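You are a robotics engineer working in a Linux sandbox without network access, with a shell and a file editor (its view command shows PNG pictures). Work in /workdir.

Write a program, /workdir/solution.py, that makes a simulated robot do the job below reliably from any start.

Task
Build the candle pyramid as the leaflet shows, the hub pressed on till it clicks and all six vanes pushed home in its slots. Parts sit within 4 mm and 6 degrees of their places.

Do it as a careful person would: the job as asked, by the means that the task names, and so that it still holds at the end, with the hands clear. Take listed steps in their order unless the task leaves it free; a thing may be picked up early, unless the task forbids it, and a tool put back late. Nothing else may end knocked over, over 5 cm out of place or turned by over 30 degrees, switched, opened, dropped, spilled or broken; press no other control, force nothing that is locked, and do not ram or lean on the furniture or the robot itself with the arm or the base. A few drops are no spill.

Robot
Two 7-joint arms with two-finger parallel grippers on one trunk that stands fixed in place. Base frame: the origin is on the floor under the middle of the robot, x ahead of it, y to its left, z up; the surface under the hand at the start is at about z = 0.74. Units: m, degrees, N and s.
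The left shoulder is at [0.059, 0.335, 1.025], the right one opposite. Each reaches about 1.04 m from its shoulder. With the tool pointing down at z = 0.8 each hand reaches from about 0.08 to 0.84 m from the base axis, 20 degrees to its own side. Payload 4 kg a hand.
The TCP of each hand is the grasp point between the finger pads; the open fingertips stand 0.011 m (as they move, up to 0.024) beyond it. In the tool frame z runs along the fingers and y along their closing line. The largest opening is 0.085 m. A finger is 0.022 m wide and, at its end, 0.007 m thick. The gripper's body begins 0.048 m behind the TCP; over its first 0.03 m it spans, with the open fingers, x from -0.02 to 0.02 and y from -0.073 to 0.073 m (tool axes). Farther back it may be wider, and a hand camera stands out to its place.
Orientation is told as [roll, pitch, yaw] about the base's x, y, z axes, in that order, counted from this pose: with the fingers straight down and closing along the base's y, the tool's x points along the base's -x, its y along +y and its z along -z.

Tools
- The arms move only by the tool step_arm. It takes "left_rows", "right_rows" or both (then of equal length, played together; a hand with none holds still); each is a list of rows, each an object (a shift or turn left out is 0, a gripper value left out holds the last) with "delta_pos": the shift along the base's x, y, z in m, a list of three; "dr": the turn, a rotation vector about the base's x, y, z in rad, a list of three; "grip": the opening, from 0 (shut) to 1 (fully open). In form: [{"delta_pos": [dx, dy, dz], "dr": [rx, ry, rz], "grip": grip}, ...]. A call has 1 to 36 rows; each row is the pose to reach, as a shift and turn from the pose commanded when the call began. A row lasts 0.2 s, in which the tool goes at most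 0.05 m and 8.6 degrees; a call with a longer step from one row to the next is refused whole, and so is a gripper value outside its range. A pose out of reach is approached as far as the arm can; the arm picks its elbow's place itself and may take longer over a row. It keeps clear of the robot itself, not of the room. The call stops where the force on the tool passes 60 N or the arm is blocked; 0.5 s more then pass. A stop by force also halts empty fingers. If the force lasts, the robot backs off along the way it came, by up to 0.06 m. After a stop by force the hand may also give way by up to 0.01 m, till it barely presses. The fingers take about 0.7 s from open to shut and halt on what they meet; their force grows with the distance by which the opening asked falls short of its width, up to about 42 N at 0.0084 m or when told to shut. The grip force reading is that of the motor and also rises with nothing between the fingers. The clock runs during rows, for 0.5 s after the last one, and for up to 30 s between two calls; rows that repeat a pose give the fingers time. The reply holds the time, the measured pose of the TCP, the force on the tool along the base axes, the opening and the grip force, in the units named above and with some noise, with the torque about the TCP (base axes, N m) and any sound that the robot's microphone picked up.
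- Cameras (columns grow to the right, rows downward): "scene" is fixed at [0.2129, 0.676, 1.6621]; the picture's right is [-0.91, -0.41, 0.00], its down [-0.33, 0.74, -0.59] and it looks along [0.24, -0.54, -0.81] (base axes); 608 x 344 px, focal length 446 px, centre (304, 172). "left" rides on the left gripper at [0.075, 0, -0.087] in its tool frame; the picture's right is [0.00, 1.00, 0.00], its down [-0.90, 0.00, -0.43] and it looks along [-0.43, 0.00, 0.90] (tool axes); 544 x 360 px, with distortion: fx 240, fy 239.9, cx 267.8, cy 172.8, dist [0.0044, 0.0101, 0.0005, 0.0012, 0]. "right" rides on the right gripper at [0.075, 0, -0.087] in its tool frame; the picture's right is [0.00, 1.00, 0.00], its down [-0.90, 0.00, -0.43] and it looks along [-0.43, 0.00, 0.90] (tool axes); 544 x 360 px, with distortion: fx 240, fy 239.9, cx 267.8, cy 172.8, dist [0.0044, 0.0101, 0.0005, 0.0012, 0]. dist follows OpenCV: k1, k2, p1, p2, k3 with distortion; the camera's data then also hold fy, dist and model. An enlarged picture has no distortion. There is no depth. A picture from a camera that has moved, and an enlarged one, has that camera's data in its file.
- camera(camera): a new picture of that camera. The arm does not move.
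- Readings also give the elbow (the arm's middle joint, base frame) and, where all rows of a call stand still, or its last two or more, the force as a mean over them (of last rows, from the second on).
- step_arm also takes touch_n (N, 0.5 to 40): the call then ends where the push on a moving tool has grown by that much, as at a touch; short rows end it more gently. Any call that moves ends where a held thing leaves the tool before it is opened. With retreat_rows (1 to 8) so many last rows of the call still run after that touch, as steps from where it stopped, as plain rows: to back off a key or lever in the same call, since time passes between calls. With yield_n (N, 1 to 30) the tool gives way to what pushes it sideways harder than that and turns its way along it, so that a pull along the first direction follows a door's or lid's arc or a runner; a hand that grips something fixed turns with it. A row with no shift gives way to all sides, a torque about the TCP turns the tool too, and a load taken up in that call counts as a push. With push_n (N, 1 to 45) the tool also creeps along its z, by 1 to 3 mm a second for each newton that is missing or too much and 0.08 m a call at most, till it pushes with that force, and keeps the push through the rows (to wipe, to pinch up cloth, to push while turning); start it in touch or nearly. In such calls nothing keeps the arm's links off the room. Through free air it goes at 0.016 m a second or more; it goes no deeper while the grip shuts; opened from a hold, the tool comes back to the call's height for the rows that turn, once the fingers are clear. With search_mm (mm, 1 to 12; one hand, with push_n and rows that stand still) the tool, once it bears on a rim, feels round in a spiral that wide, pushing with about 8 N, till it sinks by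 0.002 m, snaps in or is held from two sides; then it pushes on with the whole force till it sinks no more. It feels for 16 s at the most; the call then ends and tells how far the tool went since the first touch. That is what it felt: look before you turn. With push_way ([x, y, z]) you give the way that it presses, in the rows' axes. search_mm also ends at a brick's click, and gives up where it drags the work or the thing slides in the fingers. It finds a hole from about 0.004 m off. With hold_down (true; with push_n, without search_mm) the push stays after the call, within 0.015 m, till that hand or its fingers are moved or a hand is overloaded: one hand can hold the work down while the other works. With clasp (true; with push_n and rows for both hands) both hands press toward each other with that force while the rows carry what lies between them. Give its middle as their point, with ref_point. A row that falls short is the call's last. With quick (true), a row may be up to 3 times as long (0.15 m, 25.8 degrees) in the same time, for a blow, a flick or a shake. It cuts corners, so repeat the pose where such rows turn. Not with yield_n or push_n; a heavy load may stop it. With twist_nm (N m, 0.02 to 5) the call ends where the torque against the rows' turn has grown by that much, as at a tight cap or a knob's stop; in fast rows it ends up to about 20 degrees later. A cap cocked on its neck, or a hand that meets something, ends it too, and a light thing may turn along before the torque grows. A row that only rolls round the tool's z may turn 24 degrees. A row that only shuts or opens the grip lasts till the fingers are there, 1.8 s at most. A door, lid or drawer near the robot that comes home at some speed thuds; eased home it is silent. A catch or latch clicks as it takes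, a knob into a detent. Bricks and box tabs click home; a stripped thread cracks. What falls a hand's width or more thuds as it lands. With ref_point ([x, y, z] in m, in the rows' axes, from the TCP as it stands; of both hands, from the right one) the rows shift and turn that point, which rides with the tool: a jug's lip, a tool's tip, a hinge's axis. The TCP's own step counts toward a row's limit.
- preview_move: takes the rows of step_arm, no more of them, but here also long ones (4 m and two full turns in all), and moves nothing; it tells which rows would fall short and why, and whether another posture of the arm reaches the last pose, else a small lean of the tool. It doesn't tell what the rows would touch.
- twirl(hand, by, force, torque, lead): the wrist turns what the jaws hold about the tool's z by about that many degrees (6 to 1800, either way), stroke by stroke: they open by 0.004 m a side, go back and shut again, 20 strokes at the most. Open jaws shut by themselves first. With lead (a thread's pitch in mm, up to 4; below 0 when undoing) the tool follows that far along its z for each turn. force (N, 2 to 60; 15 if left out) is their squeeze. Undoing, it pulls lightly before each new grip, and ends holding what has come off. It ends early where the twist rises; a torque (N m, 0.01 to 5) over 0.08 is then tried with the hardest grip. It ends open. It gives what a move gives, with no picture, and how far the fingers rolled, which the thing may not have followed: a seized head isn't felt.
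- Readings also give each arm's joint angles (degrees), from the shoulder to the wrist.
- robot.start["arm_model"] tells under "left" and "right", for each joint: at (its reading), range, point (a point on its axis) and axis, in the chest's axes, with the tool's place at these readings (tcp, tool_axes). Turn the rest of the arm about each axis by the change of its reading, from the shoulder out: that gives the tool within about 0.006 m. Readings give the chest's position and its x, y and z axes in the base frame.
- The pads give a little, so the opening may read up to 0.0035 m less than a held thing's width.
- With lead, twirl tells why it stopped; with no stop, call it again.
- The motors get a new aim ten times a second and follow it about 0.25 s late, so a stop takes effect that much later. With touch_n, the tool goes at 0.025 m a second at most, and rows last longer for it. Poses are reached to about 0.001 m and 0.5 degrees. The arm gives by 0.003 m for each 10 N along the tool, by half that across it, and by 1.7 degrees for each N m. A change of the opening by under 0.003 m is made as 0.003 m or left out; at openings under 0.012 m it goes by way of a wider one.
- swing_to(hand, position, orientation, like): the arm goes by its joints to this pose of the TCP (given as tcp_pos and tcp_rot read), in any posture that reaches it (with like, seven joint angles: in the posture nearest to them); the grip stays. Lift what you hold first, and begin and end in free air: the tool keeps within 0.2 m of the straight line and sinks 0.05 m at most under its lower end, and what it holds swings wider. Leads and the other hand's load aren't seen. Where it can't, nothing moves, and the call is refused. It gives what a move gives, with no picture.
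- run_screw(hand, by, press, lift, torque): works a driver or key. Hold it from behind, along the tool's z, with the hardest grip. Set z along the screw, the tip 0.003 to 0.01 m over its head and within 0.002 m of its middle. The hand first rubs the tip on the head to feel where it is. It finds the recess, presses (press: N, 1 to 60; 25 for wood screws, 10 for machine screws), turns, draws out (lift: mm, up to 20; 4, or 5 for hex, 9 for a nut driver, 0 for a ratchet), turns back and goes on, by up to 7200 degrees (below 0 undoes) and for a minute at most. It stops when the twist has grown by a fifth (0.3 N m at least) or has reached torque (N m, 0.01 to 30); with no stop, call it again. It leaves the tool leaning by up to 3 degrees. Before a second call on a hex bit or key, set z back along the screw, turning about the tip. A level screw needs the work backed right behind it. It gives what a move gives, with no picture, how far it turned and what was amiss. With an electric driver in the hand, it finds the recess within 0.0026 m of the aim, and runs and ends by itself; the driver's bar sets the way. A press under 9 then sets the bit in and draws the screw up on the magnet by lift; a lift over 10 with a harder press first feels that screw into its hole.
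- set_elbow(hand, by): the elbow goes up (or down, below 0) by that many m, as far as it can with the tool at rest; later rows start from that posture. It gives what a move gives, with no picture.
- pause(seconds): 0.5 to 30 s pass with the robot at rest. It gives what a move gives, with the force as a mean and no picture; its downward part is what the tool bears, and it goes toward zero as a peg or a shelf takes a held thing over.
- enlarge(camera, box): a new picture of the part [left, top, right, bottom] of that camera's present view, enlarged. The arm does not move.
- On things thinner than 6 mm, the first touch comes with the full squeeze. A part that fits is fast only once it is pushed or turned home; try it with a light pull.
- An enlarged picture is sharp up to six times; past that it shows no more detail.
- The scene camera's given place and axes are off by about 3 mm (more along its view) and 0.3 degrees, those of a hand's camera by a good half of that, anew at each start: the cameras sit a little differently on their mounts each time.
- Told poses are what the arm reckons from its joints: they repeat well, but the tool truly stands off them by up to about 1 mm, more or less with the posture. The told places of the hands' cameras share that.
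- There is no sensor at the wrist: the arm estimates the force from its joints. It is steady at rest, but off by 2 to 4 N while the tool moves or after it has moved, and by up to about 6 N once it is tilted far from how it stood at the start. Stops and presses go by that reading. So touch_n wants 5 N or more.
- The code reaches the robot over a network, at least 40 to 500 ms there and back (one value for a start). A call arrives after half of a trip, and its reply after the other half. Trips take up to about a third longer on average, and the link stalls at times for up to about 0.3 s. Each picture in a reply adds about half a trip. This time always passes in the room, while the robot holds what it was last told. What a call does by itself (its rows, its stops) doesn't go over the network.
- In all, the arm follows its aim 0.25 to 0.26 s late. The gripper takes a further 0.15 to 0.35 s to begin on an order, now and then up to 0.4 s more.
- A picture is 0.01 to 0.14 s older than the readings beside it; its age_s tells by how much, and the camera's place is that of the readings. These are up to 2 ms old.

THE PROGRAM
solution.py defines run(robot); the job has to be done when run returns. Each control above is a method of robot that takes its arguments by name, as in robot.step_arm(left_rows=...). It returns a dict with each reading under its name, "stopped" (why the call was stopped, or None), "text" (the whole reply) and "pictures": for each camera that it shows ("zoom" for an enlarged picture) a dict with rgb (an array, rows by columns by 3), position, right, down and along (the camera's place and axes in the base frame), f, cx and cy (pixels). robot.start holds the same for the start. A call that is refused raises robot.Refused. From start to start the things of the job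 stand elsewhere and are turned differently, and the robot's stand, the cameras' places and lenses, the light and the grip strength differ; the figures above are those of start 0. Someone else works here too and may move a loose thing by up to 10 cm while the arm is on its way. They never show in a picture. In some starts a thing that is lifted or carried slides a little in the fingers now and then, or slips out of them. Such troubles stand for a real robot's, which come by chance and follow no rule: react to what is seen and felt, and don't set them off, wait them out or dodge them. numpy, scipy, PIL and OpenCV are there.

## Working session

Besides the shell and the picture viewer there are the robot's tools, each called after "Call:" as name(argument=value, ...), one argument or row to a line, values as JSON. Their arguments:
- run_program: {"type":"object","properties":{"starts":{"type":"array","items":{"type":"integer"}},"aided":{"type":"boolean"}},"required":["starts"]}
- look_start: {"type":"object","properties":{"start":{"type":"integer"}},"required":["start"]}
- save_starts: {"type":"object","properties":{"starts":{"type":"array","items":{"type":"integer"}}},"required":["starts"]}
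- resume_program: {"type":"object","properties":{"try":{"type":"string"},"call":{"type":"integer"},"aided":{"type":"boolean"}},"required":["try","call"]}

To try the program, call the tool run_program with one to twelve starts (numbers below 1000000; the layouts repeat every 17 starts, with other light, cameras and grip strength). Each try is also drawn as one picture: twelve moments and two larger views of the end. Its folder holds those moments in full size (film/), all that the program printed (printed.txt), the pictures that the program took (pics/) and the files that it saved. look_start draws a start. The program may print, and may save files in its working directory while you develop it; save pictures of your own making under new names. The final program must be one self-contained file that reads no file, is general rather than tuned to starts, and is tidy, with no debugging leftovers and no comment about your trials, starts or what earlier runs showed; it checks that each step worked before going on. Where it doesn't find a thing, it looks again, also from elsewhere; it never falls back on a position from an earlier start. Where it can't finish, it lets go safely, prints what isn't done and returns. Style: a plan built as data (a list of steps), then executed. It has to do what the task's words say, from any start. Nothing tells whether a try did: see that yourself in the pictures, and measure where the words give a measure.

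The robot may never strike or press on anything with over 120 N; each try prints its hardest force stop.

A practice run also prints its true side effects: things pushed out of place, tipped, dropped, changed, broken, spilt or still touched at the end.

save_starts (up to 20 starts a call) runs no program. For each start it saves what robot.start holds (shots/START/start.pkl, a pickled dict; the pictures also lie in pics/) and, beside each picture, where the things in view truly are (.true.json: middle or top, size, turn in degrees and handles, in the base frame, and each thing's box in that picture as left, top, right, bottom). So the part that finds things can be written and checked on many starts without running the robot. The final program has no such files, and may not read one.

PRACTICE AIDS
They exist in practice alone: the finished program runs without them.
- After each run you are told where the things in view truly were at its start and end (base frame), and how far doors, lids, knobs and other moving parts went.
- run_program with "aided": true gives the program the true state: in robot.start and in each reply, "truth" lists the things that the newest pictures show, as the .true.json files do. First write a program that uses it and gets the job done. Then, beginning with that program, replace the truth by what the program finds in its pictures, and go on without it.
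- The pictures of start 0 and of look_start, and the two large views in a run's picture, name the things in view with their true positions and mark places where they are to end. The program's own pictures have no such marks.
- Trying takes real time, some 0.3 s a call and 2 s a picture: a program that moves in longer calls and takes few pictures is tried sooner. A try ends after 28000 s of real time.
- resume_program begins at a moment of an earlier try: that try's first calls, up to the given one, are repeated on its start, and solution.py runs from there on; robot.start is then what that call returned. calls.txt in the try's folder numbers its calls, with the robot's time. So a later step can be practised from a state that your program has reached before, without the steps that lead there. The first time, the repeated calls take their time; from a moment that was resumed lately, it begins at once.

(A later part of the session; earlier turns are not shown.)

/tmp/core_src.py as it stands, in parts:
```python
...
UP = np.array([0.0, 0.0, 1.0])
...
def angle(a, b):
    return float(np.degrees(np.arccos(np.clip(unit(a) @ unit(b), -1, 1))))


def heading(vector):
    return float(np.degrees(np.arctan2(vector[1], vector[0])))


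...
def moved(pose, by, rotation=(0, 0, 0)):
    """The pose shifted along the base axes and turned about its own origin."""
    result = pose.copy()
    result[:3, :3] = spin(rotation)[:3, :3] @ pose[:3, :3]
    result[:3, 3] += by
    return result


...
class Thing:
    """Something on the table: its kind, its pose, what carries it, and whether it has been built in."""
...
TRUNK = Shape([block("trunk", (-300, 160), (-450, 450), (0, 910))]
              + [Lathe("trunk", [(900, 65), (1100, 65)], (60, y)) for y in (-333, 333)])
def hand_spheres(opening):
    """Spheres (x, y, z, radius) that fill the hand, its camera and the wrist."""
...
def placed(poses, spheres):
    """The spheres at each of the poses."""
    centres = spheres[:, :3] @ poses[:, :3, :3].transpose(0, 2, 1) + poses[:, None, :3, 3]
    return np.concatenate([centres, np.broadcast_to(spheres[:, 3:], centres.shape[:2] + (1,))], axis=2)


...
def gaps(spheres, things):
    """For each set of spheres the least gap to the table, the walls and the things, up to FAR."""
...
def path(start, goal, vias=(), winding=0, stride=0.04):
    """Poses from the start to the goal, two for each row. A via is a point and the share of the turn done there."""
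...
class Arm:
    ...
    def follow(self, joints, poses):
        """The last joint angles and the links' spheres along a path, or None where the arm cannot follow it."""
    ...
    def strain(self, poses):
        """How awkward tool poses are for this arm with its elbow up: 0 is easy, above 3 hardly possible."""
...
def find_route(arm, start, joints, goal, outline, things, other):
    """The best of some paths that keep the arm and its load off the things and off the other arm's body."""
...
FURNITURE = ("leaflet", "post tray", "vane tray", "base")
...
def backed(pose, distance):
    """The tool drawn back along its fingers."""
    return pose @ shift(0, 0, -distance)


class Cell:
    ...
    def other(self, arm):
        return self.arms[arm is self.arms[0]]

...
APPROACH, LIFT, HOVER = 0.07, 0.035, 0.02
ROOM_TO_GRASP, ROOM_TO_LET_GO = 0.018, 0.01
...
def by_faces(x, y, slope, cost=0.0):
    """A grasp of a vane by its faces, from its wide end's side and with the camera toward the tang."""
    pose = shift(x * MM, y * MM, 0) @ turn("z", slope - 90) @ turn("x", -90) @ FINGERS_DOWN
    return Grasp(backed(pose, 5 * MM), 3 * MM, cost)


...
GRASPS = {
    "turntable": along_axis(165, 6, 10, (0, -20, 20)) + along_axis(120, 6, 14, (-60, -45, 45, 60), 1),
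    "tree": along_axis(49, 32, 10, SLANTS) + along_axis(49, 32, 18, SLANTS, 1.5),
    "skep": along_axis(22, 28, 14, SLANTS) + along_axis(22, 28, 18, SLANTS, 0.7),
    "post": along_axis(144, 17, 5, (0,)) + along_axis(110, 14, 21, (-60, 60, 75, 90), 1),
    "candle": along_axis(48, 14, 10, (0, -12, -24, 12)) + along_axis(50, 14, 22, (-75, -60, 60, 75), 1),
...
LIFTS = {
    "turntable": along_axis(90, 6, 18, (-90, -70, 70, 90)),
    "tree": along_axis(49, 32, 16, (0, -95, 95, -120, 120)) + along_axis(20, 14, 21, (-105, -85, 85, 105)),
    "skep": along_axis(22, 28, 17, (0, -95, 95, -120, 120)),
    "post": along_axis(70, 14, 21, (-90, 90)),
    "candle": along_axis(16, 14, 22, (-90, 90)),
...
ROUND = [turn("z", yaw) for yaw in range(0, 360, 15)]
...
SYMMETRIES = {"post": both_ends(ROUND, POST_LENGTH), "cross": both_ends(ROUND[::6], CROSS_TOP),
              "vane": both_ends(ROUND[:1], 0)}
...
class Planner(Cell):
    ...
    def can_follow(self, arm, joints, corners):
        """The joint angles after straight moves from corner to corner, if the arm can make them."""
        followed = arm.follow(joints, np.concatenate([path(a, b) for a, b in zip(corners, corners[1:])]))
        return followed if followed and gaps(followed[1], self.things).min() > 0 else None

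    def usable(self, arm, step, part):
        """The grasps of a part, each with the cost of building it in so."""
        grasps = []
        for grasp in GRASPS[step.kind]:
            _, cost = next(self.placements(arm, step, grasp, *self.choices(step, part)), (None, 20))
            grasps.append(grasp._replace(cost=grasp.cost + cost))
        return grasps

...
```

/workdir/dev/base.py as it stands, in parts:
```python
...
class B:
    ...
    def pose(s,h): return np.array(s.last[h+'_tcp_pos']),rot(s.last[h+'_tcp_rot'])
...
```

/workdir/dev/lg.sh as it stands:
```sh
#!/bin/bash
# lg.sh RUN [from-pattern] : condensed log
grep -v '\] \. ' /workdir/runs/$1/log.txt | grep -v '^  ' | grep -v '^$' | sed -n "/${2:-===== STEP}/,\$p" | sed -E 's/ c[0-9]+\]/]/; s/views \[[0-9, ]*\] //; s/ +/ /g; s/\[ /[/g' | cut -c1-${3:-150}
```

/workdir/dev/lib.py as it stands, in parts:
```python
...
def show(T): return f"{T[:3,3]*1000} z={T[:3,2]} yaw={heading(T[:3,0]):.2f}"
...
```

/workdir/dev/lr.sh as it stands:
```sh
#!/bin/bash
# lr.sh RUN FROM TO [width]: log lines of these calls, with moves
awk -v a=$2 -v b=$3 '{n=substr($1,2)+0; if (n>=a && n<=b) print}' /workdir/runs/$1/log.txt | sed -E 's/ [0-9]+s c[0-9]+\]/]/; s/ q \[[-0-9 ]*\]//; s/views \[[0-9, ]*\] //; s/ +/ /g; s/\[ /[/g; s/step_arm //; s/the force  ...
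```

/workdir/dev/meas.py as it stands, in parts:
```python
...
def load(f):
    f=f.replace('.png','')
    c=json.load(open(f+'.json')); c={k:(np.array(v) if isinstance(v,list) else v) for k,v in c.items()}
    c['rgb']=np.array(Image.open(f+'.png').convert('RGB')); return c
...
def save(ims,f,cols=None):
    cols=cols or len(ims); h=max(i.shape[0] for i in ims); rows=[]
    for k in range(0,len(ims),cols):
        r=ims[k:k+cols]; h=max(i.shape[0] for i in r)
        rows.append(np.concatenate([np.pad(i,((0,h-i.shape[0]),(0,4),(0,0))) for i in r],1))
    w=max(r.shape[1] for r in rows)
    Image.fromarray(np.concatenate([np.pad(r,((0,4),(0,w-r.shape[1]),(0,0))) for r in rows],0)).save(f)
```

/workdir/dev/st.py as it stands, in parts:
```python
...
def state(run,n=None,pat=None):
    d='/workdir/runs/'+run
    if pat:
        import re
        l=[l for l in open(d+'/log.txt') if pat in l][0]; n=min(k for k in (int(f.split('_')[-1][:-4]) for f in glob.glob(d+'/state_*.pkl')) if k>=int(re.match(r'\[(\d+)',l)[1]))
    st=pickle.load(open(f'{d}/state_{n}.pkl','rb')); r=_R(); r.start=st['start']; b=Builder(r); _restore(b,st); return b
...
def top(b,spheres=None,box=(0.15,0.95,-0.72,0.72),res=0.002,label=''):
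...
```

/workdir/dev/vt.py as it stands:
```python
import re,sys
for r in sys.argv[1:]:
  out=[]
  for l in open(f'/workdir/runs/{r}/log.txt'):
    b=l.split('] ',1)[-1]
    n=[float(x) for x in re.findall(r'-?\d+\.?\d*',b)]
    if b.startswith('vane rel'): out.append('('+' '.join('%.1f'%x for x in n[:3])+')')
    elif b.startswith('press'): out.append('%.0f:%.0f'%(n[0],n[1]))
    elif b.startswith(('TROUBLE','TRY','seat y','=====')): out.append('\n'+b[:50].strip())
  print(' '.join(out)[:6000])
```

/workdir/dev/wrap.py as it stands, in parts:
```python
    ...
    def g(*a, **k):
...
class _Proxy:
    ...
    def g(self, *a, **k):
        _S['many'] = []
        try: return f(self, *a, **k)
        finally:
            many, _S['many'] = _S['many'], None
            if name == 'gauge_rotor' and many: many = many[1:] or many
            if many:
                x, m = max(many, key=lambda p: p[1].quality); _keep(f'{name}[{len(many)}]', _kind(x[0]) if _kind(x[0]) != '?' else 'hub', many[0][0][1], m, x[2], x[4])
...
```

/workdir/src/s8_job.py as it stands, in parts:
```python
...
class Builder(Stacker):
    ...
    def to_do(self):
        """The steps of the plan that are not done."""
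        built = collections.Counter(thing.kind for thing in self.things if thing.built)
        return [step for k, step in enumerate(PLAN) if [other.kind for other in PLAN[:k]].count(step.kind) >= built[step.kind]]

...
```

Call:
resume_program(
  try="020_start3",
  call=318,
)

```text
start 3: the program ran to its end; ended at 1066 s after 337 calls; force stops 0; side effects: none; picture: runs/023_start3/film.png
truly, at the start (base frame, m): pyramid base middle [0.495, 0.006, 0.758], turned -77.0 degrees; pyramid turntable middle [0.473, 0.504, 0.844], turned -161.0 degrees; skep figure middle [0.261, 0.115, 0.762], turned -126.0 degrees; apple tree figure middle [0.555, 0.347, 0.767], turned -42.0 degrees; turned post middle [0.419, 0.419, 0.844], turned -94.0 degrees; beeswax candle middle [0.334, 0.425, 0.79], turned -94.0 degrees; turned post middle [0.414, 0.355, 0.844], turned -94.0 degrees; beeswax candle middle [0.329, 0.361, 0.79], turned -94.0 degrees; turned post middle [0.409, 0.291, 0.844], turned -94.0 degrees; beeswax candle middle [0.325, 0.297, 0.79], turned -94.0 degrees; turned post middle [0.405, 0.227, 0.844], turned -94.0 degrees; beeswax candle middle [0.32, 0.233, 0.79], turned -94.0 degrees; pyramid cross middle [0.465, -0.389, 0.77], turned -113.0 degrees; pyramid vane middle [0.415, -0.257, 0.771], turned -113.0 degrees; pyramid vane middle [0.366, -0.373, 0.771], turned -113.0 degrees; pyramid vane middle [0.371, -0.239, 0.771], turned -113.0 degrees
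truly, at the end (base frame, m): pyramid base middle [0.497, 0.007, 0.758], turned -77.0 degrees; pyramid turntable middle [0.497, 0.007, 0.862], turned -132.0 degrees; skep figure middle [0.517, 0.029, 0.805], turned -39.0 degrees; apple tree figure middle [0.477, -0.016, 0.815], turned 89.0 degrees; turned post middle [0.482, 0.073, 0.845], turned -137.0 degrees; turned post middle [0.431, -0.008, 0.845], turned -77.0 degrees; beeswax candle middle [0.45, -0.068, 0.793], turned 134.0 degrees; turned post middle [0.512, -0.059, 0.845], turned -62.0 degrees; beeswax candle middle [0.424, 0.053, 0.795], turned 133.0 degrees; turned post middle [0.563, 0.022, 0.845], turned -32.0 degrees; pyramid cross middle [0.496, 0.007, 0.925], turned -77.0 degrees; pyramid vane middle [0.497, 0.073, 0.961], turned 90.0 degrees; pyramid vane middle [0.555, 0.04, 0.961], turned 30.0 degrees; pyramid vane middle [0.498, -0.06, 0.961], turned -89.0 degrees; pyramid vane middle [0.44, -0.027, 0.961], turned -150.0 degrees; pyramid vane middle [0.555, -0.026, 0.96], turned -29.0 degrees
Given up: no grasp of the vane is free.
Not done: 1 x vane
```

```bash
cd /workdir; python3 dev/vt.py 023_start3 | cut -c1-260; python3 dev/sm.py 023; dev/lg.sh 023_start3 | tail -22
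```

```text
===== STEP vane 
TRY 0.0 [20.57 -0.11 -0.59] 11:0 8:-0 8:3 5:4 2:4 -0:5 (9.2 -0.2 0.0) 13:0 14:4 11:4 10:6 9:10 9:15 8:20 8:25 5:26 -4:22 (0.3 -0.2 -0.2) 
===== STEP vane 
TRY 0.0 [20.28 -0.29 -0.37] 11:0 8:0 8:5 5:7 3:7 -0:8 (8.9 -0.1 0.2) 13:0 13:3 11:7 11:11 11:15 11:20 10:24 7:25 -3:20 (0.2 -0.2 -0.3) 
===== STEP vane 
TROUBLE the right hand finds no free way | in trav 
===== STEP vane 
TRY 0.0 [19.98 -0.08 -0.5 ] 10:0 7:-0 7:4 6:8 4:9 -1:7 (8.3 0.1 -0.1) 12:0 12:5 12:10 11:16 11:20 11:25 10:28 5:29 -5:25 (1.4 -0.3 -0.9) 5:0 5:5 5:10 5:14 6:17 6:24 5:30 6:32 5:41 (-0.5 0.1 -0.9) 
===== STEP vane 
TRY 0.0 [20.31  0.67  0.2 ] 11:0 8:1 8:3 6:8 5:11 (14.5 -0.6 0.2) 18:0 18:5 18:10 13:10 13:13 12:18 12:22 11:25 8:25 -3:20 (0.6 -0.4 -0.2) 
===== STEP vane 
TRY 0.0 [19.98  0.24  0.51] 11:0 8:-1 8:3 6:5 2:7 -0:6 (9.0 -0.2 0.1) 13:0 13:3 12:6 12:11 11:14 11:19 10:24 7:25 2:24 -4:21 (-0.5 -0.0 0.5) 
===== STEP vane 
TROUBLE no grasp of the vane is free | in fetch < 
===== STEP vane 
TROUBLE no grasp of the vane is free | in fetch < 
===== STEP vane 
TROUBLE no grasp of the vane is free | in fetch < 
===== STEP vane 
TROUBLE no grasp of the vane is free | in fetch < 
===== STEP vane 
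TROUBLE no grasp of the vane is free | in fetch < 
===== STEP vane 
TROUBLE no grasp of the vane is free | in fetch < 
===== STEP vane 
TROUBLE no grasp of the vane is free | in fetch <
023_start3 [655 1066s c27] vanes 0.3/26 0.2/24 -0.5/40 0.6/25 -0.5/24 | 
   [432 733s] vane: the right hand finds no free way | in travel < take_knob < slot_in < carry_out < work < run < run 
   [611 972s] vane: no grasp of the vane is free | in fetch < carry_out < work < run < run < <module> < _run_code 
   [621 993s] vane: no grasp of the vane is free | in fetch < carry_out < work < run < run < <module> < _run_code 
   [628 1008s] vane: no grasp of the vane is free | in fetch < carry_out < work < run < run < <module> < _run_code 
   [635 1022s] vane: no grasp of the vane is free | in fetch < carry_out < work < run < run < <module> < _run_code 
   [642 1036s] vane: no grasp of the vane is free | in fetch < carry_out < work < run < run < <module> < _run_code 
   [648 1048s] vane: no grasp of the vane is free | in fetch < carry_out < work < run < run < <module> < _run_code 
   [654 1061s] vane: no grasp of the vane is free | in fetch < carry_out < work < run < run < <module> < _run_code 
[635 1022s] identify vane q 0.64 n 334 moved [4.76 19.09 -10.26] [-105.21 -49.49 -1.99] -> [299.74 -287.73 762.61] tilt 89.2@157 yaw -112.8
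[635 1022s] TROUBLE no grasp of the vane is free | in fetch < carry_out < work < run < run < <module> < _run_code 
[635 1022s] RECOVER True
[638 1029s] ===== STEP vane
[642 1036s] score vane 0.17
[642 1036s] search vane 0
[642 1036s] identify vane q 0.64 n 334 moved [-0.11 0.18 -0.43] [-0.14 0.05 0.09] -> [299.54 -287.54 762.04] tilt 89.2@157 yaw -112.7
[642 1036s] TROUBLE no grasp of the vane is free | in fetch < carry_out < work < run < run < <module> < _run_code 
[642 1036s] RECOVER False
[644 1042s] ===== STEP vane
[648 1048s] score vane 0.12
[648 1048s] search vane 0
[648 1048s] identify vane q 0.63 n 334 moved [-0.2 0.13 0. ] [0.04 -0.03 -0.08] -> [299.41 -287.43 762.09] tilt 89.2@157 yaw -112.8
[648 1048s] TROUBLE no grasp of the vane is free | in fetch < carry_out < work < run < run < <module> < _run_code 
[648 1048s] RECOVER False
[650 1054s] ===== STEP vane
[654 1061s] score vane 0.01
[654 1061s] search vane 0
[654 1061s] identify vane q 0.65 n 332 moved [0.14 0.13 0.09] [-0.03 -0.09 0.05] -> [299.52 -287.29 762.18] tilt 89.3@157 yaw -112.7
[654 1061s] TROUBLE no grasp of the vane is free | in fetch < carry_out < work < run < run < <module> < _run_code 
[654 1061s] RECOVER True
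[655 1066s] END
```

```bash
cd /workdir && dev/lg.sh 023_start3 | grep -E "GRASP|identify|TROUBLE" | head -14; dev/lr.sh 023_start3 419 445 120 | grep -v "fit vane" | head -40; cat src/s5_arms.py
```

```text
[318 0s] GRASP right vane [387.08 -325.99 762.55] tilt 90.0@157 yaw -112.9 lean 18 vs axis 90 cost 1.3 room 18
[370 650s] GRASP right vane [435.62 -210.8 762.55] tilt 90.0@157 yaw -112.9 lean 18 vs axis 90 cost 1.3 room 18
[423 715s] GRASP left vane [349. -174.3 762.54] tilt 90.0@157 yaw -112.9 lean 18 vs axis 90 cost 0.9 room 18
[432 733s] TROUBLE the right hand finds no free way | in travel < take_knob < slot_in < carry_out < work < run < run 
[494 824s] GRASP right vane [392.31 -192.55 762.54] tilt 90.0@157 yaw -112.9 lean 18 vs axis 90 cost 1.2 room 18
[552 901s] GRASP right vane [343.77 -307.74 762.55] tilt 90.0@157 yaw -112.9 lean 18 vs axis 90 cost 1.3 room 18
[611 972s] TROUBLE no grasp of the vane is free | in fetch < carry_out < work < run < run < <module> < _run_code 
[621 993s] identify vane q 0.66 n 307 moved [7.28 -5.47 11.33] [-47.03 -46.7 11.55] -> [299.84 -287.31 761.77] tilt 89.9@157 yaw -113.0
[621 993s] TROUBLE no grasp of the vane is free | in fetch < carry_out < work < run < run < <module> < _run_code 
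[628 1008s] identify vane q 0.64 n 334 moved [-0.03 -0.22 0.81] [-0.26 0.99 0.23] -> [299.45 -287.49 762. ] tilt 89.1@157 yaw -112.7
[628 1008s] TROUBLE no grasp of the vane is free | in fetch < carry_out < work < run < run < <module> < _run_code 
[635 1022s] identify vane q 0.64 n 334 moved [4.76 19.09 -10.26] [-105.21 -49.49 -1.99] -> [299.74 -287.73 762.61] tilt 89.2@157 yaw -112.8
[635 1022s] TROUBLE no grasp of the vane is free | in fetch < carry_out < work < run < run < <module> < _run_code 
[642 1036s] identify vane q 0.64 n 334 moved [-0.11 0.18 -0.43] [-0.14 0.05 0.09] -> [299.54 -287.54 762.04] tilt 89.2@157 yaw -112.7
[419] fit hub q 0.80 n 289 moved [-0.7 -2.43 -0.05] [0.83 -0.22 1.5 ] -> [494.53 5.34 947.66] tilt 0.2@-69 yaw 82.0
[419] vane rel [0.17 -0.17 -0.28] [0.47 -1.07 0.02] 0.62
[420] . left 1 0.33176470588235296 [0.4942 0.0042 0.9962] [0.2 0.2 -10.9] F [-0.4 -0.4 -0.9] w 0.0284 
[421] . left 6 [0.4944 0.0041 1.0661] [0.2 0.2 -11.0] F [1.0 0.2 -1.5] w 0.0284 
[421] ===== STEP vane
[422] . right 11 [0.4541 -0.4712 1.1767] [-0.2 0.0 -119.9] F [-2.4 1.4 0.8] w 0.0129 
[423] . swing_to right 0 {'hand': 'right'} [0.4536 -0.4718 1.1759] [-0.2 0.1 -119.9] F [-0.4 1.1 0.6] w 0.0129 
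[423] GRASP left vane [349. -174.3 762.54] tilt 90.0@157 yaw -112.9 lean 18 vs axis 90 cost 0.9 room 18
[424] . left 1 0.24705882352941172 [0.4945 0.0042 1.066] [0.2 0.2 -11.0] F [0.4 0.8 -1.9] w 0.0215 
[425] . left 21 [0.3837 -0.1591 0.9423] [-10.7 -2.9 144.4] F [0.4 0.1 -1.4] w 0.0215 
[426] . left 15 [0.3086 -0.2685 0.8626] [0.2 18.3 -112.7] F [-0.7 -0.8 -1.8] w 0.0215 
[428] . left 3 [0.3115 -0.259 0.8346] [0.1 18.3 -112.7] F [-0.3 -0.5 0.7] w 0.0215 
[429] . left 4 {'touch_n': 10} [0.3161 -0.2477 0.7938] [0.6 18.6 -112.1] F [-0.6 1.0 -0.2] w 0.0215 
[430] . left 1 0.0 [0.3162 -0.2475 0.794] [0.8 18.4 -112.0] F [-0.3 0.9 -0.4] w 0.0033 
[431] . left 6 [0.3166 -0.2476 0.8291] [0.8 18.4 -112.0] F [-0.5 1.3 -1.7] w 0.0033 
[432] . right 1 0.4235294117647059 [0.454 -0.4717 1.1767] [-0.3 0.1 -119.9] F [-0.9 0.1 0.1] w 0.036 
[432] TROUBLE the right hand finds no free way | in travel < take_knob < slot_in < carry_out < work < run < run 
[432] RECOVER False
[433] . left 1 0.0 [0.3165 -0.2475 0.8289] [0.8 18.4 -112.0] F [-0.5 1.3 -1.7] w 0.0033 
[434] . right 1 0.5411764705882353 [0.454 -0.4717 1.1767] [-0.3 0.1 -119.9] F [-0.9 0.1 0.1] w 0.0459 
[435] . left 21 [0.4085 0.3056 1.1315] [1.0 18.4 -112.0] F [-0.6 -0.3 -0.6] w 0.0033 
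[436] . left 9 [0.4525 0.4715 1.176] [0.5 18.6 -112.2] F [-0.4 0.2 -0.2] w 0.0033 
[437] . swing_to left 0 {'hand': 'left'} [0.4535 0.4715 1.1764] [-0.1 -0.2 120.1] F [0.3 -0.8 -1.3] w 0.0033 
[437] ===== STEP vane
[438] . right 1 0.4235294117647059 [0.454 -0.4716 1.1768] [-0.3 0.1 -119.9] F [-1.4 0.7 1.5] w 0.036 
[439] . right 14 [0.4944 0.0052 1.0556] [0.2 -0.3 -128.1] F [-0.8 -0.2 1.0] w 0.036 
[440] gauge_rotor[1] hub q 0.65 n 195 moved [0.03 0.02 0.09] [0.06 0.06 -0.57] -> [496.57 5.72 947.96] tilt 0.2@-99 yaw 
[441] . right 3 [0.4962 0.0054 1.0263] [0.1 0.3 -128.0] F [-1.0 0.3 1.9] w 0.036 
[442] . right 3 {'touch_n': 8} [0.4968 0.0061 0.9965] [-0.2 -0.1 -128.0] F [-1.0 1.2 2.2] w 0.036 
[443] . right 2 [0.4968 0.0061 0.9968] [-0.2 -0.1 -128.0] F [-0.9 1.1 2.0] w 0.036 
[444] . right 1 0.0 [0.4968 0.0061 0.9968] [-0.2 -0.1 -128.0] F [-1.0 1.2 2.1] w 0.0182 
[445] fit hub q 0.85 n 403 moved [0.2 -0.1 -0.03] [-0.18 0. 0.99] -> [496.77 5.54 947.93] tilt 0.0@147 yaw 82.3


# ---------------------------------------------------------------- the arms and their paths

PARK_JOINTS = np.array([-20.0, 15.0, 0.0, 65.0, 0.0, 100.0, 80.0])
FAR = 0.04
TRUNK = Shape([block("trunk", (-300, 160), (-450, 450), (0, 910))]
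              + [Lathe("trunk", [(900, 65), (1100, 65)], (60, y)) for y in (-333, 333)])


def hand_spheres(opening):
    """Spheres (x, y, z, radius) that fill the hand, its camera and the wrist."""
    y, z = opening / 2 / MM, fingertip(opening) / MM
    knuckle = [np.interp(y, (0, 23, 43), values) for values in ((56, 62, 65), (-63, -72, -83))]
    half = [(x, y + 3.7, z - back, 3.7) for x in (-7.3, 0, 7.3) for back in (3.7, 11, 19, 27, 34)]
    half += [(x, y + 9.5, z - back, 4.6) for x in (-4, 4) for back in (11, 19, 27, 35)]
    for first, last, x, radius in (((y + 8, z - 45), (13, -62), 12, 8), ((y + 22, z - 46), knuckle, 6, 12)):
        half += [(side * x, *place, radius) for side in (-1, 1) for place in np.linspace(first, last, 3)]
    half += [(0, 46, -82, 15), (0, 18, -80, 27), (8, 9, -58, 13), (-8, 9, -58, 13), (58, 26, -148, 27)]
    middle = [(80, 0, -97, 27), (55, 0, -115, 21), (58, 0, -148, 27), (-42, 0, -92, 21), (-42, 0, -110, 21)]
    middle += [(0, 0, -back, np.interp(back, (170, 280), (42, 56))) for back in range(115, 320, 28)]
    return np.array(half + [(x, -y, z, r) for x, y, z, r in half] + middle) * MM


def load_spheres(shape, grip):
    """Points of a held thing as spheres in the tool's frame."""
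    points = np.r_[shape.surface(max(0.006, shape.reach / 9))[0], shape.corners[::8]]
    return np.c_[carry(grip, points), np.full(len(points), MM)]


def placed(poses, spheres):
    """The spheres at each of the poses."""
    centres = spheres[:, :3] @ poses[:, :3, :3].transpose(0, 2, 1) + poses[:, None, :3, 3]
    return np.concatenate([centres, np.broadcast_to(spheres[:, 3:], centres.shape[:2] + (1,))], axis=2)


def box_gaps(low, high, corners):
    """The distances of boxes from the box round the corners."""
    outside = np.maximum(corners.min(axis=0) - high, low - corners.max(axis=0)).clip(0)
    return np.sqrt(np.einsum("...k,...k", outside, outside))


def gaps(spheres, things):
    """For each set of spheres the least gap to the table, the walls and the things, up to FAR."""
    centres, radii = spheres[..., :3], spheres[..., 3]
    low, high = (centres - radii[..., None]).min(axis=1), (centres + radii[..., None]).max(axis=1)
    gap = np.min([low[:, 2] - TABLE, 0.92 - high[:, 0], 0.76 - high[:, 1], 0.76 + low[:, 1]], axis=0).clip(None, FAR)
    for thing in things:
        corners = thing.corners()
        sets = np.flatnonzero(box_gaps(low, high, corners) < gap.clip(1e-6))
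        if not len(sets):
            continue
        owner, member = np.nonzero(box_gaps(centres[sets], centres[sets], corners) - radii[sets] < gap[sets, None].clip(0))
        owner = sets[owner]
        local, radius = carry(inverse(thing.pose), centres[owner, member]), radii[owner, member]
        for solid in thing.shape.solids if len(owner) else ():
            bound = box_gaps(local, local, solid.corners)
            close = bound - radius < gap[owner]
            if close.any():
                distance = np.maximum(solid.distance(local[close]), np.where(bound[close] > 0, bound[close], -1))
                np.minimum.at(gap, owner[close], distance - radius[close])
    return gap


def swing_and_twist(pose):
    """A tool's orientation as a lean from straight down and a turn about itself."""
    swing = unit(np.cross(-UP, pose[:3, 2])) * np.radians(angle(-UP, pose[:3, 2]))
    return swing, heading((spin(-swing) @ pose @ FINGERS_DOWN)[:3, 0])


def path(start, goal, vias=(), winding=0, stride=0.04):
    """Poses from the start to the goal, two for each row. A via is a point and the share of the turn done there."""
    (swing, twist), (last_swing, last_twist) = swing_and_twist(start), swing_and_twist(goal)
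    lean, roll = last_swing - swing, wrapped(last_twist - twist) + 360 * winding
    stations, steps = [np.r_[start[:3, 3], 0], *vias, np.r_[goal[:3, 3], 1]], []
    for a, b in zip(stations, stations[1:]):
        turning = (abs(roll) + np.degrees(length(lean))) * (b[3] - a[3])
        rows = int(np.ceil(max(length(b[:3] - a[:3]) / stride, turning / (200 * stride), 1e-6)))
        steps += [np.linspace(a, b, 2 * rows + 1)[1:], [b, b]]
    steps = np.concatenate(steps[:-1])
    poses = spins(swing + steps[:, 3:] * lean) @ spins(np.radians(twist + steps[:, 3:] * roll) * UP) @ FINGERS_DOWN
    poses[:, :3, 3] = steps[:, :3]
    return poses


class Arm:
    """One arm: its kinematics, its latest readings, and what it holds at which pose in the tool's frame."""

    def __init__(self, start, side):
        model, chest = start["arm_model"][side], shift(*start["chest position"])
        chest[:3, :3] = Rotation.from_matrix(np.transpose(start["chest axes"])).as_matrix()
        tool = shift(*model["tcp"])
        tool[:3, :3] = Rotation.from_matrix(np.transpose(model["tool_axes"])).as_matrix()
        self.side, self.sign, self.tool = side, 1 if side == "left" else -1, chest @ tool
        self.zero, self.limits = np.radians(model["at"]), np.radians(model["range"])
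        self.points, self.axes = carry(chest, model["point"]), unit(model["axis"]) @ chest[:3, :3].T
        self.twists = np.zeros((7, 4, 4))
        self.twists[:, :3, :3] = np.cross(np.eye(3), self.axes[:, None])
        self.twists[:, :3, 3] = np.cross(self.points, self.axes)
        self.park = self.posture(np.radians(PARK_JOINTS))[0]
        self.held, self.grip, self.width, self.camera_error = None, np.eye(4), 0.0, np.eye(4)
        self.read(start)
        self.parked = self.body_at(self.park, np.radians(PARK_JOINTS))
        self.lens = start["pictures"][side]
        self.mount = inverse(self.pose) @ camera_pose(self.lens)

    def read(self, reply):
        rotation = Rotation.from_euler("xyz", reply[self.side + "_tcp_rot"], degrees=True).as_rotvec()
        self.pose = moved(FINGERS_DOWN, reply[self.side + "_tcp_pos"], rotation)
        self.joints = np.radians(reply[self.side + "_joint angles"])
        self.opening = float(np.clip(reply[self.side + "_gripper_width"], 0, WIDEST))
        self.force = np.array(reply[self.side + "_ft_force"])
        if self.held:
            self.held.pose = self.pose @ self.grip

    def posture(self, joints):
        """The tool's pose, and a point and the direction of each joint's axis."""
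        change = (joints - self.zero)[:, None, None]
        links = np.eye(4) + np.sin(change) * self.twists + (1 - np.cos(change)) * (self.twists @ self.twists)
        for k in range(1, 7):
            links[k] = links[k - 1] @ links[k]
        points = (links[:, :3, :3] @ self.points[..., None])[..., 0] + links[:, :3, 3]
        return links[6] @ self.tool, points, (links[:, :3, :3] @ self.axes[..., None])[..., 0]

    def follow(self, joints, poses):
        """The last joint angles and the links' spheres along a path, or None where the arm cannot follow it."""
        tool, points, axes = self.posture(joints)
        low, high = np.minimum(self.limits[:, 0] + 0.09, joints), np.maximum(self.limits[:, 1] - 0.09, joints)
        track = []
        for pose in poses:
            turning = pose[:3, :3] @ tool[:3, :3].T
            error = np.concatenate([pose[:3, 3] - tool[:3, 3], (turning - turning.T)[[2, 0, 1], [1, 2, 0]] / 2])
            lever = tool[:3, 3] - points
            slopes = np.hstack([axes[:, [1, 2, 0]] * lever[:, [2, 0, 1]] - axes[:, [2, 0, 1]] * lever[:, [1, 2, 0]], axes])
            joints = joints + slopes @ np.linalg.solve(slopes.T @ slopes + 1e-5 * np.eye(6), error)
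            tool, points, axes = self.posture(joints)
            if (joints < low - 0.01).any() or (joints > high + 0.01).any() or length(pose[:3, 3] - tool[:3, 3]) > 0.01:
                return None
            track.append(points)
        return joints, self.link_spheres(np.array(track))

    @staticmethod
    def link_spheres(points):
        """Generous spheres round the upper arm and the forearm, for each set of joint points."""
        centres = np.concatenate([np.linspace(points[:, 2], points[:, 3], 4, axis=1),
                                  np.linspace(points[:, 3], points[:, 5], 6, axis=1)], axis=1)
        return np.concatenate([centres, np.full(centres.shape[:2] + (1,), 0.065)], axis=2)

    def outline(self, opening=None):
        """The spheres of the hand and of what it holds, in the tool's frame."""
        hand = hand_spheres(self.opening if opening is None else opening)
        return np.r_[hand, load_spheres(self.held.shape, self.grip)] if self.held else hand

    def body_at(self, pose, joints):
        """The spheres of the whole arm."""
        links = self.link_spheres(self.posture(joints)[1][None])
        return np.concatenate([placed(pose[None], self.outline()), links], axis=1)[0]

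    def body(self):
        return self.body_at(self.pose, self.joints)

    def strain(self, poses):
        """How awkward tool poses are for this arm with its elbow up: 0 is easy, above 3 hardly possible."""
        shoulder, elbow, wrist = self.points[[1, 3, 5]]
        upper, fore, along = length(elbow - shoulder), length(wrist - elbow), poses[:, :3, 2]
        wrists = poses[:, :3, 3] - along * length(self.tool[:3, 3] - wrist)
        out, reach = unit(wrists - shoulder), np.linalg.norm(wrists - shoulder, axis=1, keepdims=True)
        cosine = np.clip((upper ** 2 + reach ** 2 - fore ** 2) / (2 * upper * reach), -1, 1)
        elbows = shoulder + upper * (cosine * out + np.sqrt(1 - cosine ** 2) * unit(UP - out * out[:, 2:]))
        forearm = unit(wrists - elbows)
        bend = np.degrees(np.arccos(np.clip(np.sum(forearm * along, axis=1), -1, 1)))
        roll = np.degrees(np.arctan2(np.sum(forearm * poses[:, :3, 1], axis=1), np.sum(forearm * poses[:, :3, 0], axis=1)))
        return (((reach[:, 0] - 0.5) / 0.2) ** 6 + ((bend - 65) / 42) ** 6 + np.exp(-((180 - np.abs(roll)) / 20) ** 2) * 3
                + (np.maximum(0.1 - self.sign * wrists[:, 1], 0) / 0.3) ** 2 + 0.5 * (1 + along[:, 2]))


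class Route:
    """A path that an arm can follow, in shorter rows where it is tight, the joint angles at its end, and its cost."""

    def __init__(self, poses, gap, joints, cost):
        self.rows = [pose for k, pose in enumerate(poses) if k % 2 or gap[max(k - 2, 0):k + 3].min() < 0.018] + [poses[-1]]
        self.joints, self.cost = joints, cost


def between_bodies(spheres, body):
    """For each set of spheres the least gap to another body of spheres, up to twice FAR."""
    gap = np.full(len(spheres), 2 * FAR)
    reach = np.r_[body[:, :3] - body[:, 3:], body[:, :3] + body[:, 3:]]
    owner, member = np.nonzero(box_gaps(spheres[..., :3], spheres[..., :3], reach) - spheres[..., 3] < 2 * FAR)
    near = spheres[owner, member]
    np.minimum.at(gap, owner, (cdist(body[:, :3], near[:, :3]) - body[:, 3:]).min(axis=0) - near[:, 3])
    return gap


def way_clear(pose, room):
    """The point nearby that best takes the tool out of a tight place."""
    shifts = np.array([(0, 0, 0), -0.05 * pose[:3, 2]] + [(x, y, 0.01) for x, y in ring(0.04, 12)])
    gap = room(np.array([moved(pose, by * share) for by in shifts for share in (0.2, 0.5, 1)])).reshape(-1, 3)
    worth = np.where(gap.min(axis=1) > gap[0, 0] - MM, gap[:, 2].clip(None, 0.03), -1)
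    return pose[:3, 3] + shifts[worth.argmax()] * (worth.max() > worth[0] + 0.006)


def find_route(arm, start, joints, goal, outline, things, other):
    """The best of some paths that keep the arm and its load off the things and off the other arm's body."""
    things, other = [*things, Thing("trunk", np.eye(4), TRUNK)], other[other[:, 3] > 0.004]

    def room(poses):
        spheres = placed(poses, outline)
        return np.minimum(gaps(spheres, things), between_bodies(spheres[:, ::-2], other) - 0.01)

    ends, rng, ways = room(np.array([start, goal])), np.random.default_rng(0), [[]]
    least = np.maximum(ends - 0.003, np.minimum(ends - 0.0005, 0.001))
    a, b = way_clear(start, room), way_clear(goal, room)
    leave = [np.r_[a, 0]] * (length(a - start[:3, 3]) > 0)
    arrive = [np.r_[b, 1]] * (length(b - goal[:3, 3]) > 0)
    for level in np.arange(max(a[2], b[2]), max(a[2], b[2], 1.2) + 0.05, 0.045):
        first, last = np.r_[a[:2], level, 0], np.r_[b[:2], level, 1]
        inner = np.r_[0.38, (a[1] + b[1]) / 2 + 0.08 * arm.sign, level, 0.5]
        for middle in ([], [inner], [inner * [1, 1, 1, 0], inner * [1, 1, 1, 2]]):
            ways.append([*leave, first, *middle, last, *arrive])
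    detours = []
    for _ in range(30):
        first, last = np.r_[a + UP * rng.uniform(0, 0.22), 0], np.r_[b + UP * rng.uniform(0, 0.22), 1]
        inner = np.r_[rng.uniform(0.3, 0.7), (a[1] + b[1]) / 2 + rng.normal(0, 0.15), rng.uniform(0.9, 1.2), rng.random()]
        detours.append([*leave, first, inner, last, *arrive])
    roll = wrapped(swing_and_twist(goal)[1] - swing_and_twist(start)[1])
    for choice in (ways, detours):
        paths = [path(start, goal, vias, winding) for winding in (0, -np.sign(roll)) for vias in choice]
        best, failures = None, 0
        for poses in sorted(paths, key=len):
            if failures > 14 or (best and best.cost < 0.01 * len(poses)):
                break
            steps = np.diff(poses[:, :3], axis=0, prepend=start[None, :3]) * [0.1, 0.1, 0.1, 1]
            gone = np.cumsum(np.linalg.norm(steps, axis=(1, 2)))
            needed = np.minimum(least[0] + 0.04 * gone, least[1] + 0.04 * (gone[-1] - gone)).clip(None, 0.012)
            gap = room(poses)
            cost = 0.01 * len(poses) + 0.06 * np.sum((1 - gap / FAR) ** 2)
            if (gap < needed).any() or (best and cost >= best.cost):
                continue
            followed = arm.follow(joints, poses)
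            if followed and gaps(followed[1], things[:-1]).min() > 0.005 and between_bodies(followed[1], other).min() > 0.01:
                best = Route(poses, gap, followed[0], cost)
            else:
                failures += 1
        if best:
            return best
    return None
```

```bash
cd /workdir/dev && cat > p3.py <<'EOF'
from st import *
import time
def why(b):
    step=b.to_do()[0]; parts=[t for t in b.things if t.kind==step.kind and not t.built]; print(step.kind,[show(p.pose) for p in parts])
    for arm in b.arms:
        t0=time.time(); us=b.usable(arm,step,parts[0]); print(arm.side,'usable',[round(g.cost,1) for g in us])
        for part in parts:
            options=[(gi,yi,g._replace(pose=own@g.pose)) for gi,g in enumerate(us+LIFTS.get(step.kind,[])) for yi,own in enumerate(SYMMETRIES.get(step.kind,ROUND))]
            tools=np.array([part.pose@g.pose for _,_,g in options]); st=arm.strain(tools)
            gap=np.array([gaps(placed(t[None],hand_spheres(g.width+ROOM_TO_GRASP/2)),b.things)[0] for t,(_,_,g) in zip(tools,options)])
            ok=sorted((round(g.cost+st[k],1),gi,yi,round(gap[k]*1000,1),k) for k,(gi,yi,g) in enumerate(options) if gap[k]>0.0005)
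            print(' clear',len(ok),[o[:4] for o in ok[:8]])
            for o in ok[:4]:
                k=o[4]; g=options[k][2]; near=backed(tools[k],APPROACH); out=hand_spheres(g.width+g.room)
                r=find_route(arm,arm.pose,arm.joints,near,out,b.things,b.other(arm).parked)
                print('  ',o[:4],'tool',tools[k][:3,3],'trunk %.3f'%gaps(placed(near[None],out),[Thing('t',np.eye(4),TRUNK)])[0],'route',r and np.degrees(r.joints).round(),'follow',r and bool(b.can_follow(arm,r.joints,[near,tools[k],moved(tools[k],UP*LIFT)])))
if __name__=='__main__': why(state(sys.argv[1],pat=sys.argv[2]))
EOF
python3 p3.py 023_start3 "no grasp"
```

```text
vane ['[ 300.45 -289.48  762.54] tilt 90.0@157 yaw -112.9']
left usable [np.float64(0.5), np.float64(1.2), np.float64(1.0)]
 clear 3 [(np.float64(19.4), 2, 0, np.float64(4.2)), (np.float64(41.7), 0, 0, np.float64(4.2)), (np.float64(83.2), 1, 0, np.float64(4.2))]
   (np.float64(19.4), 2, 0, np.float64(4.2)) tool [ 0.27 -0.36  0.8 ] trunk 0.027 route None follow None
   (np.float64(41.7), 0, 0, np.float64(4.2)) tool [ 0.27 -0.37  0.79] trunk 0.013 route None follow None
   (np.float64(83.2), 1, 0, np.float64(4.2)) tool [ 0.27 -0.37  0.79] trunk 0.003 route None follow None
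right usable [np.float64(0.7), np.float64(1.1), np.float64(1.3)]
 clear 3 [(np.float64(7.1), 1, 0, np.float64(4.2)), (np.float64(9.7), 0, 0, np.float64(4.2)), (np.float64(12.4), 2, 0, np.float64(4.2))]
   (np.float64(7.1), 1, 0, np.float64(4.2)) tool [ 0.27 -0.37  0.79] trunk 0.003 route [-87.  35. -24. 134. -25.  45. 153.] follow False
   (np.float64(9.7), 0, 0, np.float64(4.2)) tool [ 0.27 -0.37  0.79] trunk 0.013 route [-79.  23. -26. 140. -26.  38. 143.] follow False
   (np.float64(12.4), 2, 0, np.float64(4.2)) tool [ 0.27 -0.36  0.8 ] trunk 0.027 route None follow None
```

```bash
cd /workdir/dev && cat > /tmp/a.py <<'EOF'
import sys; sys.path.insert(0,'/workdir/dev')
from st import *
b=state('023_start3',pat='no grasp'); arm=b.arms[1]; part=[t for t in b.things if t.kind=='vane' and not t.built][0]; step=b.to_do()[0]
print(np.degrees(arm.limits).round().T)
for sl in (38,50,62,70,78,86):
    g=by_faces(82,14,sl); tool=part.pose@g.pose; near=backed(tool,APPROACH)
    r=find_route(arm,arm.pose,arm.joints,near,hand_spheres(g.width+g.room),b.things,b.other(arm).parked)
    f=r and arm.follow(r.joints,np.concatenate([path(near,tool),path(tool,moved(tool,UP*LIFT))]))
    GRASPS['vane']=[g]
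    print(sl,'strain',[round(a.strain(tool[None])[0],1) for a in b.arms],r and np.degrees(r.joints).round(),f and (np.degrees(f[0]).round(),gaps(f[1],b.things).min()),'usable',[round(b.usable(a,step,part)[0].cost,1) for a in b.arms])
EOF
python3 /tmp/a.py
```

```text
[[-175. -126. -175.    2. -175. -117. -175.]
 [ 175.  126.  175.  145.  175.  117.  175.]]
38 strain [np.float64(78.5), np.float64(6.1)] [-86.  35. -24. 135. -26.  45. 153.] None usable [np.float64(0.7), np.float64(0.6)]
50 strain [np.float64(40.2), np.float64(9.1)] [-79.  23. -27. 140. -26.  38. 143.] None usable [np.float64(0.5), np.float64(0.7)]
62 strain [np.float64(18.4), np.float64(11.1)] None None usable [np.float64(0.5), np.float64(0.8)]
70 strain [np.float64(10.5), np.float64(11.5)] None None usable [np.float64(0.4), np.float64(0.5)]
78 strain [np.float64(5.9), np.float64(12.0)] None None usable [np.float64(0.4), np.float64(0.3)]
86 strain [np.float64(3.4), np.float64(8.2)] [-26.  10. -30. 139.  18.  36.  48.] None usable [np.float64(0.3), np.float64(0.3)]
```

```bash
cd /workdir && grep -n "Match\b" src/s3_fit.py | head -5; grep -n "^def \|^class \|^[A-Z_]* = " src/s3_fit.py src/s4_search.py | cut -c1-170; sed -n '/^KEPT/,/^}/p;/^class Thing/,/^$/p' src/s2_shapes.py; sed -n '/^RESTS/,/^$/p' src/s4_search.py; cd dev; cat > /tmp/a.py <<'EOF'
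import sys; sys.path.insert(0,'/workdir/dev')
from st import *
for n in range(17):
    try: L=pickle.load(open(f'/tmp/lay{n}.pkl','rb'))
    except: continue
    print(n,' '.join(f"{k[:6]}({p[0,3]*100:.0f},{p[1,3]*100:.0f},{heading(p[:3,0]):.0f})" if k in FURNITURE else f"{k[:4]}({p[0,3]*100:.0f},{p[1,3]*100:.0f},z{p[2,3]*1000-740:.0f},t{angle(p[:3,2],UP):.0f})" for k,p,h in L if k in FURNITURE+('hub','turntable','tree','skep')))
EOF
python3 /tmp/a.py
```

```text
114:class Match:
180:            return Match(start, 0.0, len(slopes), loose @ loose.T)
192:    return Match(pose, float(np.mean(np.minimum(weights / 0.5, 1))), len(slopes), covariance)
src/s3_fit.py:5:MOUNTING = [1.5, 1.5, 2.5], [0.2, 0.2, 0.2]
src/s3_fit.py:6:POSTURE_ERROR = 0.5 * MM
src/s3_fit.py:9:class Thing:
src/s3_fit.py:23:def camera_pose(picture):
src/s3_fit.py:28:def hidden(points, eye, things):
src/s3_fit.py:40:class View:
src/s3_fit.py:66:def sample(image, pixels):
src/s3_fit.py:72:class Scan:
src/s3_fit.py:114:class Match:
src/s3_fit.py:121:def freedom(shifts, turns, frame=np.eye(4)):
src/s3_fit.py:132:def twisted(pose, twist, centre):
src/s3_fit.py:137:def best_guess(scans, slopes, rng):
src/s3_fit.py:156:def edge_equations(scans, slopes, error, width):
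src/s3_fit.py:167:def fit(shape, pose, views, loose, others=(), reach=0.005):
src/s3_fit.py:195:def mounting_errors(base, views):
src/s4_search.py:6:TABLE_GREEN = np.array([125.0, 145.0, 105.0])
src/s4_search.py:7:COLOURS = {
src/s4_search.py:23:class Room:
src/s4_search.py:40:def white_balance(views):
src/s4_search.py:47:def covered(view, things):
src/s4_search.py:58:def evidence(view, room, colours, things):
src/s4_search.py:76:class Pattern:
src/s4_search.py:106:def spins(vectors):
src/s4_search.py:112:def levels(things):
src/s4_search.py:117:def search(kind, views, room, known, load=()):
src/s4_search.py:169:def standing(pose, shape, level):
src/s4_search.py:174:def fit_turned(kind, pose, views, loose, others, reach):
src/s4_search.py:186:def identify(kind, guesses, views, others):
KEPT = {
    "post tray": [("post", shift(x * MM, 0, MM)) for x in POST_ROW]
    + [("candle", shift(x * MM, -85 * MM, 0)) for x in POST_ROW],
    "vane tray": [("cross", shift(0, 0, 10 * MM))]
    + [("vane", shift(x * MM, y * MM, 7.5 * MM) @ turn("y", -9.8) @ turn("x", 90)) for x, y in VANE_RACKS],
}
0 leafle(69,4,-8) post t(45,32,-89) vane t(55,-29,-91) base(40,4,-94) hub(57,-15,z44,t154) turn(53,46,z1,t1) tree(64,33,z4,t21) skep(51,29,z16,t1)
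1 leafle(66,-11,3) post t(45,34,-96) vane t(47,-33,-81) base(47,0,-174) hub(26,-7,z9,t10) turn(47,53,z1,t3) tree(64,30,z5,t10) skep(56,48,z0,t13)
2 leafle(74,-4,-2) post t(51,38,-85) vane t(51,-27,-92) base(53,7,-178) hub(54,-14,z17,t28) turn(68,47,z1,t12) tree(29,24,z0,t3) skep(36,5,z1,t18)
3 leafle(67,-1,3) post t(41,32,-94) vane t(46,-39,-113) base(50,1,-167) hub(54,-28,z15,t6) turn(47,50,z1,t5) tree(50,32,z24,t90) skep(26,11,z1,t15)
4 leafle(65,5,1) post t(38,31,-89) vane t(55,-36,-93) base(36,-2,-177) hub(58,-9,z13,t14) turn(52,47,z1,t16) tree(58,14,z3,t0) skep(46,33,z16,t7)
5 leafle(68,-7,2) post t(42,24,-91) vane t(50,-35,-81) base(40,-3,90) hub(50,-21,z15,t16) turn(46,43,z1,t1) tree(34,41,z5,t9) skep(55,13,z16,t8)
6 leafle(71,-4,3) post t(44,22,-85) vane t(60,-45,-92) base(53,-12,-99) hub(34,-17,z38,t140) turn(62,35,z0,t1) tree(30,3,z0,t8) skep(31,12,z14,t84)
7 leafle(70,-8,-0) post t(47,24,-88) vane t(55,-37,-95) base(49,-5,90) hub(60,-25,z11,t8) turn(58,35,z17,t39) tree(29,9,z5,t2) skep(39,41,z1,t21)
8 leafle(74,-0,1) post t(49,29,-80) vane t(58,-33,-73) base(50,0,-178) hub(56,-20,z16,t2) turn(66,41,z1,t8) tree(56,13,z9,t82) skep(71,26,z19,t102)
11 leafle(74,-3,-0) post t(48,33,-98) vane t(50,-34,-91) base(54,-1,-97) hub(53,-20,z17,t15) turn(66,43,z13,t6) tree(61,10,z22,t96) skep(30,40,z9,t32)
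12 leafle(71,-2,7) post t(47,32,-86) vane t(51,-34,-110) base(52,4,173) hub(58,-22,z20,t14) turn(62,34,z15,t3) tree(41,47,z17,t34) skep(32,51,z10,t41)
13 leafle(67,-13,0) post t(41,24,-90) vane t(46,-44,-112) base(42,-5,98) hub(53,-32,z21,t21) turn(50,38,z3,t11) tree(36,39,z4,t15) skep(45,22,z16,t9)
14 leafle(67,9,0) post t(41,31,-92) vane t(49,-36,-86) base(52,-3,-86) hub(50,-23,z18,t7) turn(59,40,z6,t7) tree(25,23,z3,t5) skep(51,27,z16,t5)
15 leafle(72,-0,-4) post t(47,36,-103) vane t(56,-30,-81) base(54,3,3) hub(56,-17,z19,t7) turn(68,42,z5,t4) tree(38,11,z7,t19) skep(36,4,z1,t9)
16 leafle(75,0,-0) post t(46,37,-84) vane t(53,-31,-103) base(56,7,-177) hub(39,5,z12,t15) turn(56,44,z16,t4) tree(50,53,z1,t5) skep(65,41,z3,t20)
```

```bash
cd /workdir/dev; grep -n "RESTS" -A3 ../src/s2_shapes.py | head -6; timeout 570 python3 fake.py runs/023_start3/state_611.pkl 1 2 3 4 5 2>&1 | tail -40
```

```text
94:RESTS = {"turntable": (0, 18, 36, 105), "tree": (0, 55, 78, 100), "skep": (0, 98), "post": (0, 90), "candle": (0, 90),
95-         "cross": (0,), "hub": (0, 90, 135), "vane": (0,)}
96-
97-# Round parts whose sockets or slots show how they are turned, and after how many degrees these repeat.
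3_start3/state_611.pkl ok sim 125s cpu 5s grasps 1
1 ok sim 810s cpu 34s grasps 19
2 ok sim 813s cpu 26s grasps 19
Given up: the candle has to be grasped anew.
3 FAIL sim 574s cpu 130s grasps 18
    7x candle: the candle has to be grasped anew: hand_over < fetch < carry_out < work < t
4 ok sim 872s cpu 50s grasps 20
    1x candle: the candle has to be grasped anew: hand_over < fetch < carry_out < work < t
5 ok sim 841s cpu 24s grasps 20
```

```bash
cd /workdir/dev; (timeout 3000 python3 fake.py $(seq 6 30) > /tmp/fake1.txt 2>&1 &) ; ./lg.sh fake_start3 | grep -E "GRASP|TROUBLE" | tail -22 | cut -c1-140; python3 - <<'EOF'
from st import *
b=state('fake_start3',pat='TROUBLE'); 
print([(t.kind,t.pose[:3,3].round(2),round(heading(t.pose[:3,0]))) for t in b.things if t.kind in FURNITURE])
b2=state('fake_start4',pat='TROUBLE'); 
save([top(b),top(b2)],'/workdir/pics/m.png',2)
EOF
```

```text
[59 140s] GRASP left post [495.10257735 129.0996175 741. ] tilt 0.0@0 yaw -85.9 lean 0 vs axis 0 cost 0.2 room 18
[72 165s] GRASP left post [490.54004669 192.93677998 741. ] tilt 0.0@0 yaw -85.9 lean 0 vs axis 0 cost 0.6 room 18
[84 183s] GRASP left post [485.97751602 256.77394247 741. ] tilt 0.0@0 yaw -85.9 lean 0 vs axis 0 cost 0.9 room 18
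[99 213s] GRASP right post [481.41498535 320.61110495 741. ] tilt 0.0@0 yaw -85.9 lean 60 vs axis 60 cost 2.6 room 18
[113 243s] GRASP right cross [506.13657502 -433.64651157 750. ] tilt 0.0@0 yaw -85.3 lean 0 vs axis 0 cost 0.0 room 18
[129 274s] GRASP left candle [410.31884593 123.04000646 740. ] tilt 0.0@0 yaw -85.9 lean 12 vs axis 12 cost 0.3 room 18
[143 303s] GRASP right candle [405.75631526 186.87716894 740. ] tilt 0.0@0 yaw -85.9 lean 12 vs axis 12 cost 0.3 room 18
[157 333s] GRASP left candle [401.19378459 250.71433142 740. ] tilt 0.0@0 yaw -85.9 lean 12 vs axis 12 cost 0.7 room 18
[170 359s] GRASP left candle [396.63125392 314.55149391 740. ] tilt 0.0@0 yaw -85.9 lean 12 vs axis 12 cost 0.3 room 18
[181 382s] TROUBLE the candle has to be grasped anew | in hand_over < fetch < carry_out < work < trial < worker < run 
[187 398s] GRASP left candle [473.75125406 574.64997074 739.91852399] tilt 0.0@-40 yaw -12.1 lean 0 vs axis 0 cost 0.0 room 18
[197 415s] TROUBLE the candle has to be grasped anew | in hand_over < fetch < carry_out < work < trial < worker < run 
[202 428s] GRASP left candle [518.2 514.4 740. ] tilt 0.0@0 yaw -6.0 lean 0 vs axis 0 cost 0.0 room 18
[212 444s] TROUBLE the candle has to be grasped anew | in hand_over < fetch < carry_out < work < trial < worker < run 
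[218 460s] GRASP left candle [521.6 571.9 740. ] tilt 0.0@0 yaw -55.6 lean 0 vs axis 0 cost 0.0 room 18
[229 479s] TROUBLE the candle has to be grasped anew | in hand_over < fetch < carry_out < work < trial < worker < run 
[234 490s] GRASP left candle [490.1 476.3 740. ] tilt 0.0@0 yaw -53.2 lean 0 vs axis 0 cost 0.0 room 18
[244 507s] TROUBLE the candle has to be grasped anew | in hand_over < fetch < carry_out < work < trial < worker < run 
[250 520s] GRASP left candle [562.8 466.8 740. ] tilt 0.0@-29 yaw -115.3 lean 0 vs axis 0 cost 0.0 room 18
[260 538s] TROUBLE the candle has to be grasped anew | in hand_over < fetch < carry_out < work < trial < worker < run 
[265 552s] GRASP left candle [595.7 561. 740. ] tilt 0.0@0 yaw -72.5 lean 0 vs axis 0 cost 0.0 room 18
[275 570s] TROUBLE the candle has to be grasped anew | in hand_over < fetch < carry_out < work < trial < worker < run 
[('leaflet', array([ 0.74, -0.  ,  0.74]), 0), ('post tray', array([0.49, 0.22, 0.74]), -86), ('vane tray', array([ 0.51, -0.43,  0.74]), -85), ('base', array([ 0.55, -0.08,  0.74]), -133)]
```

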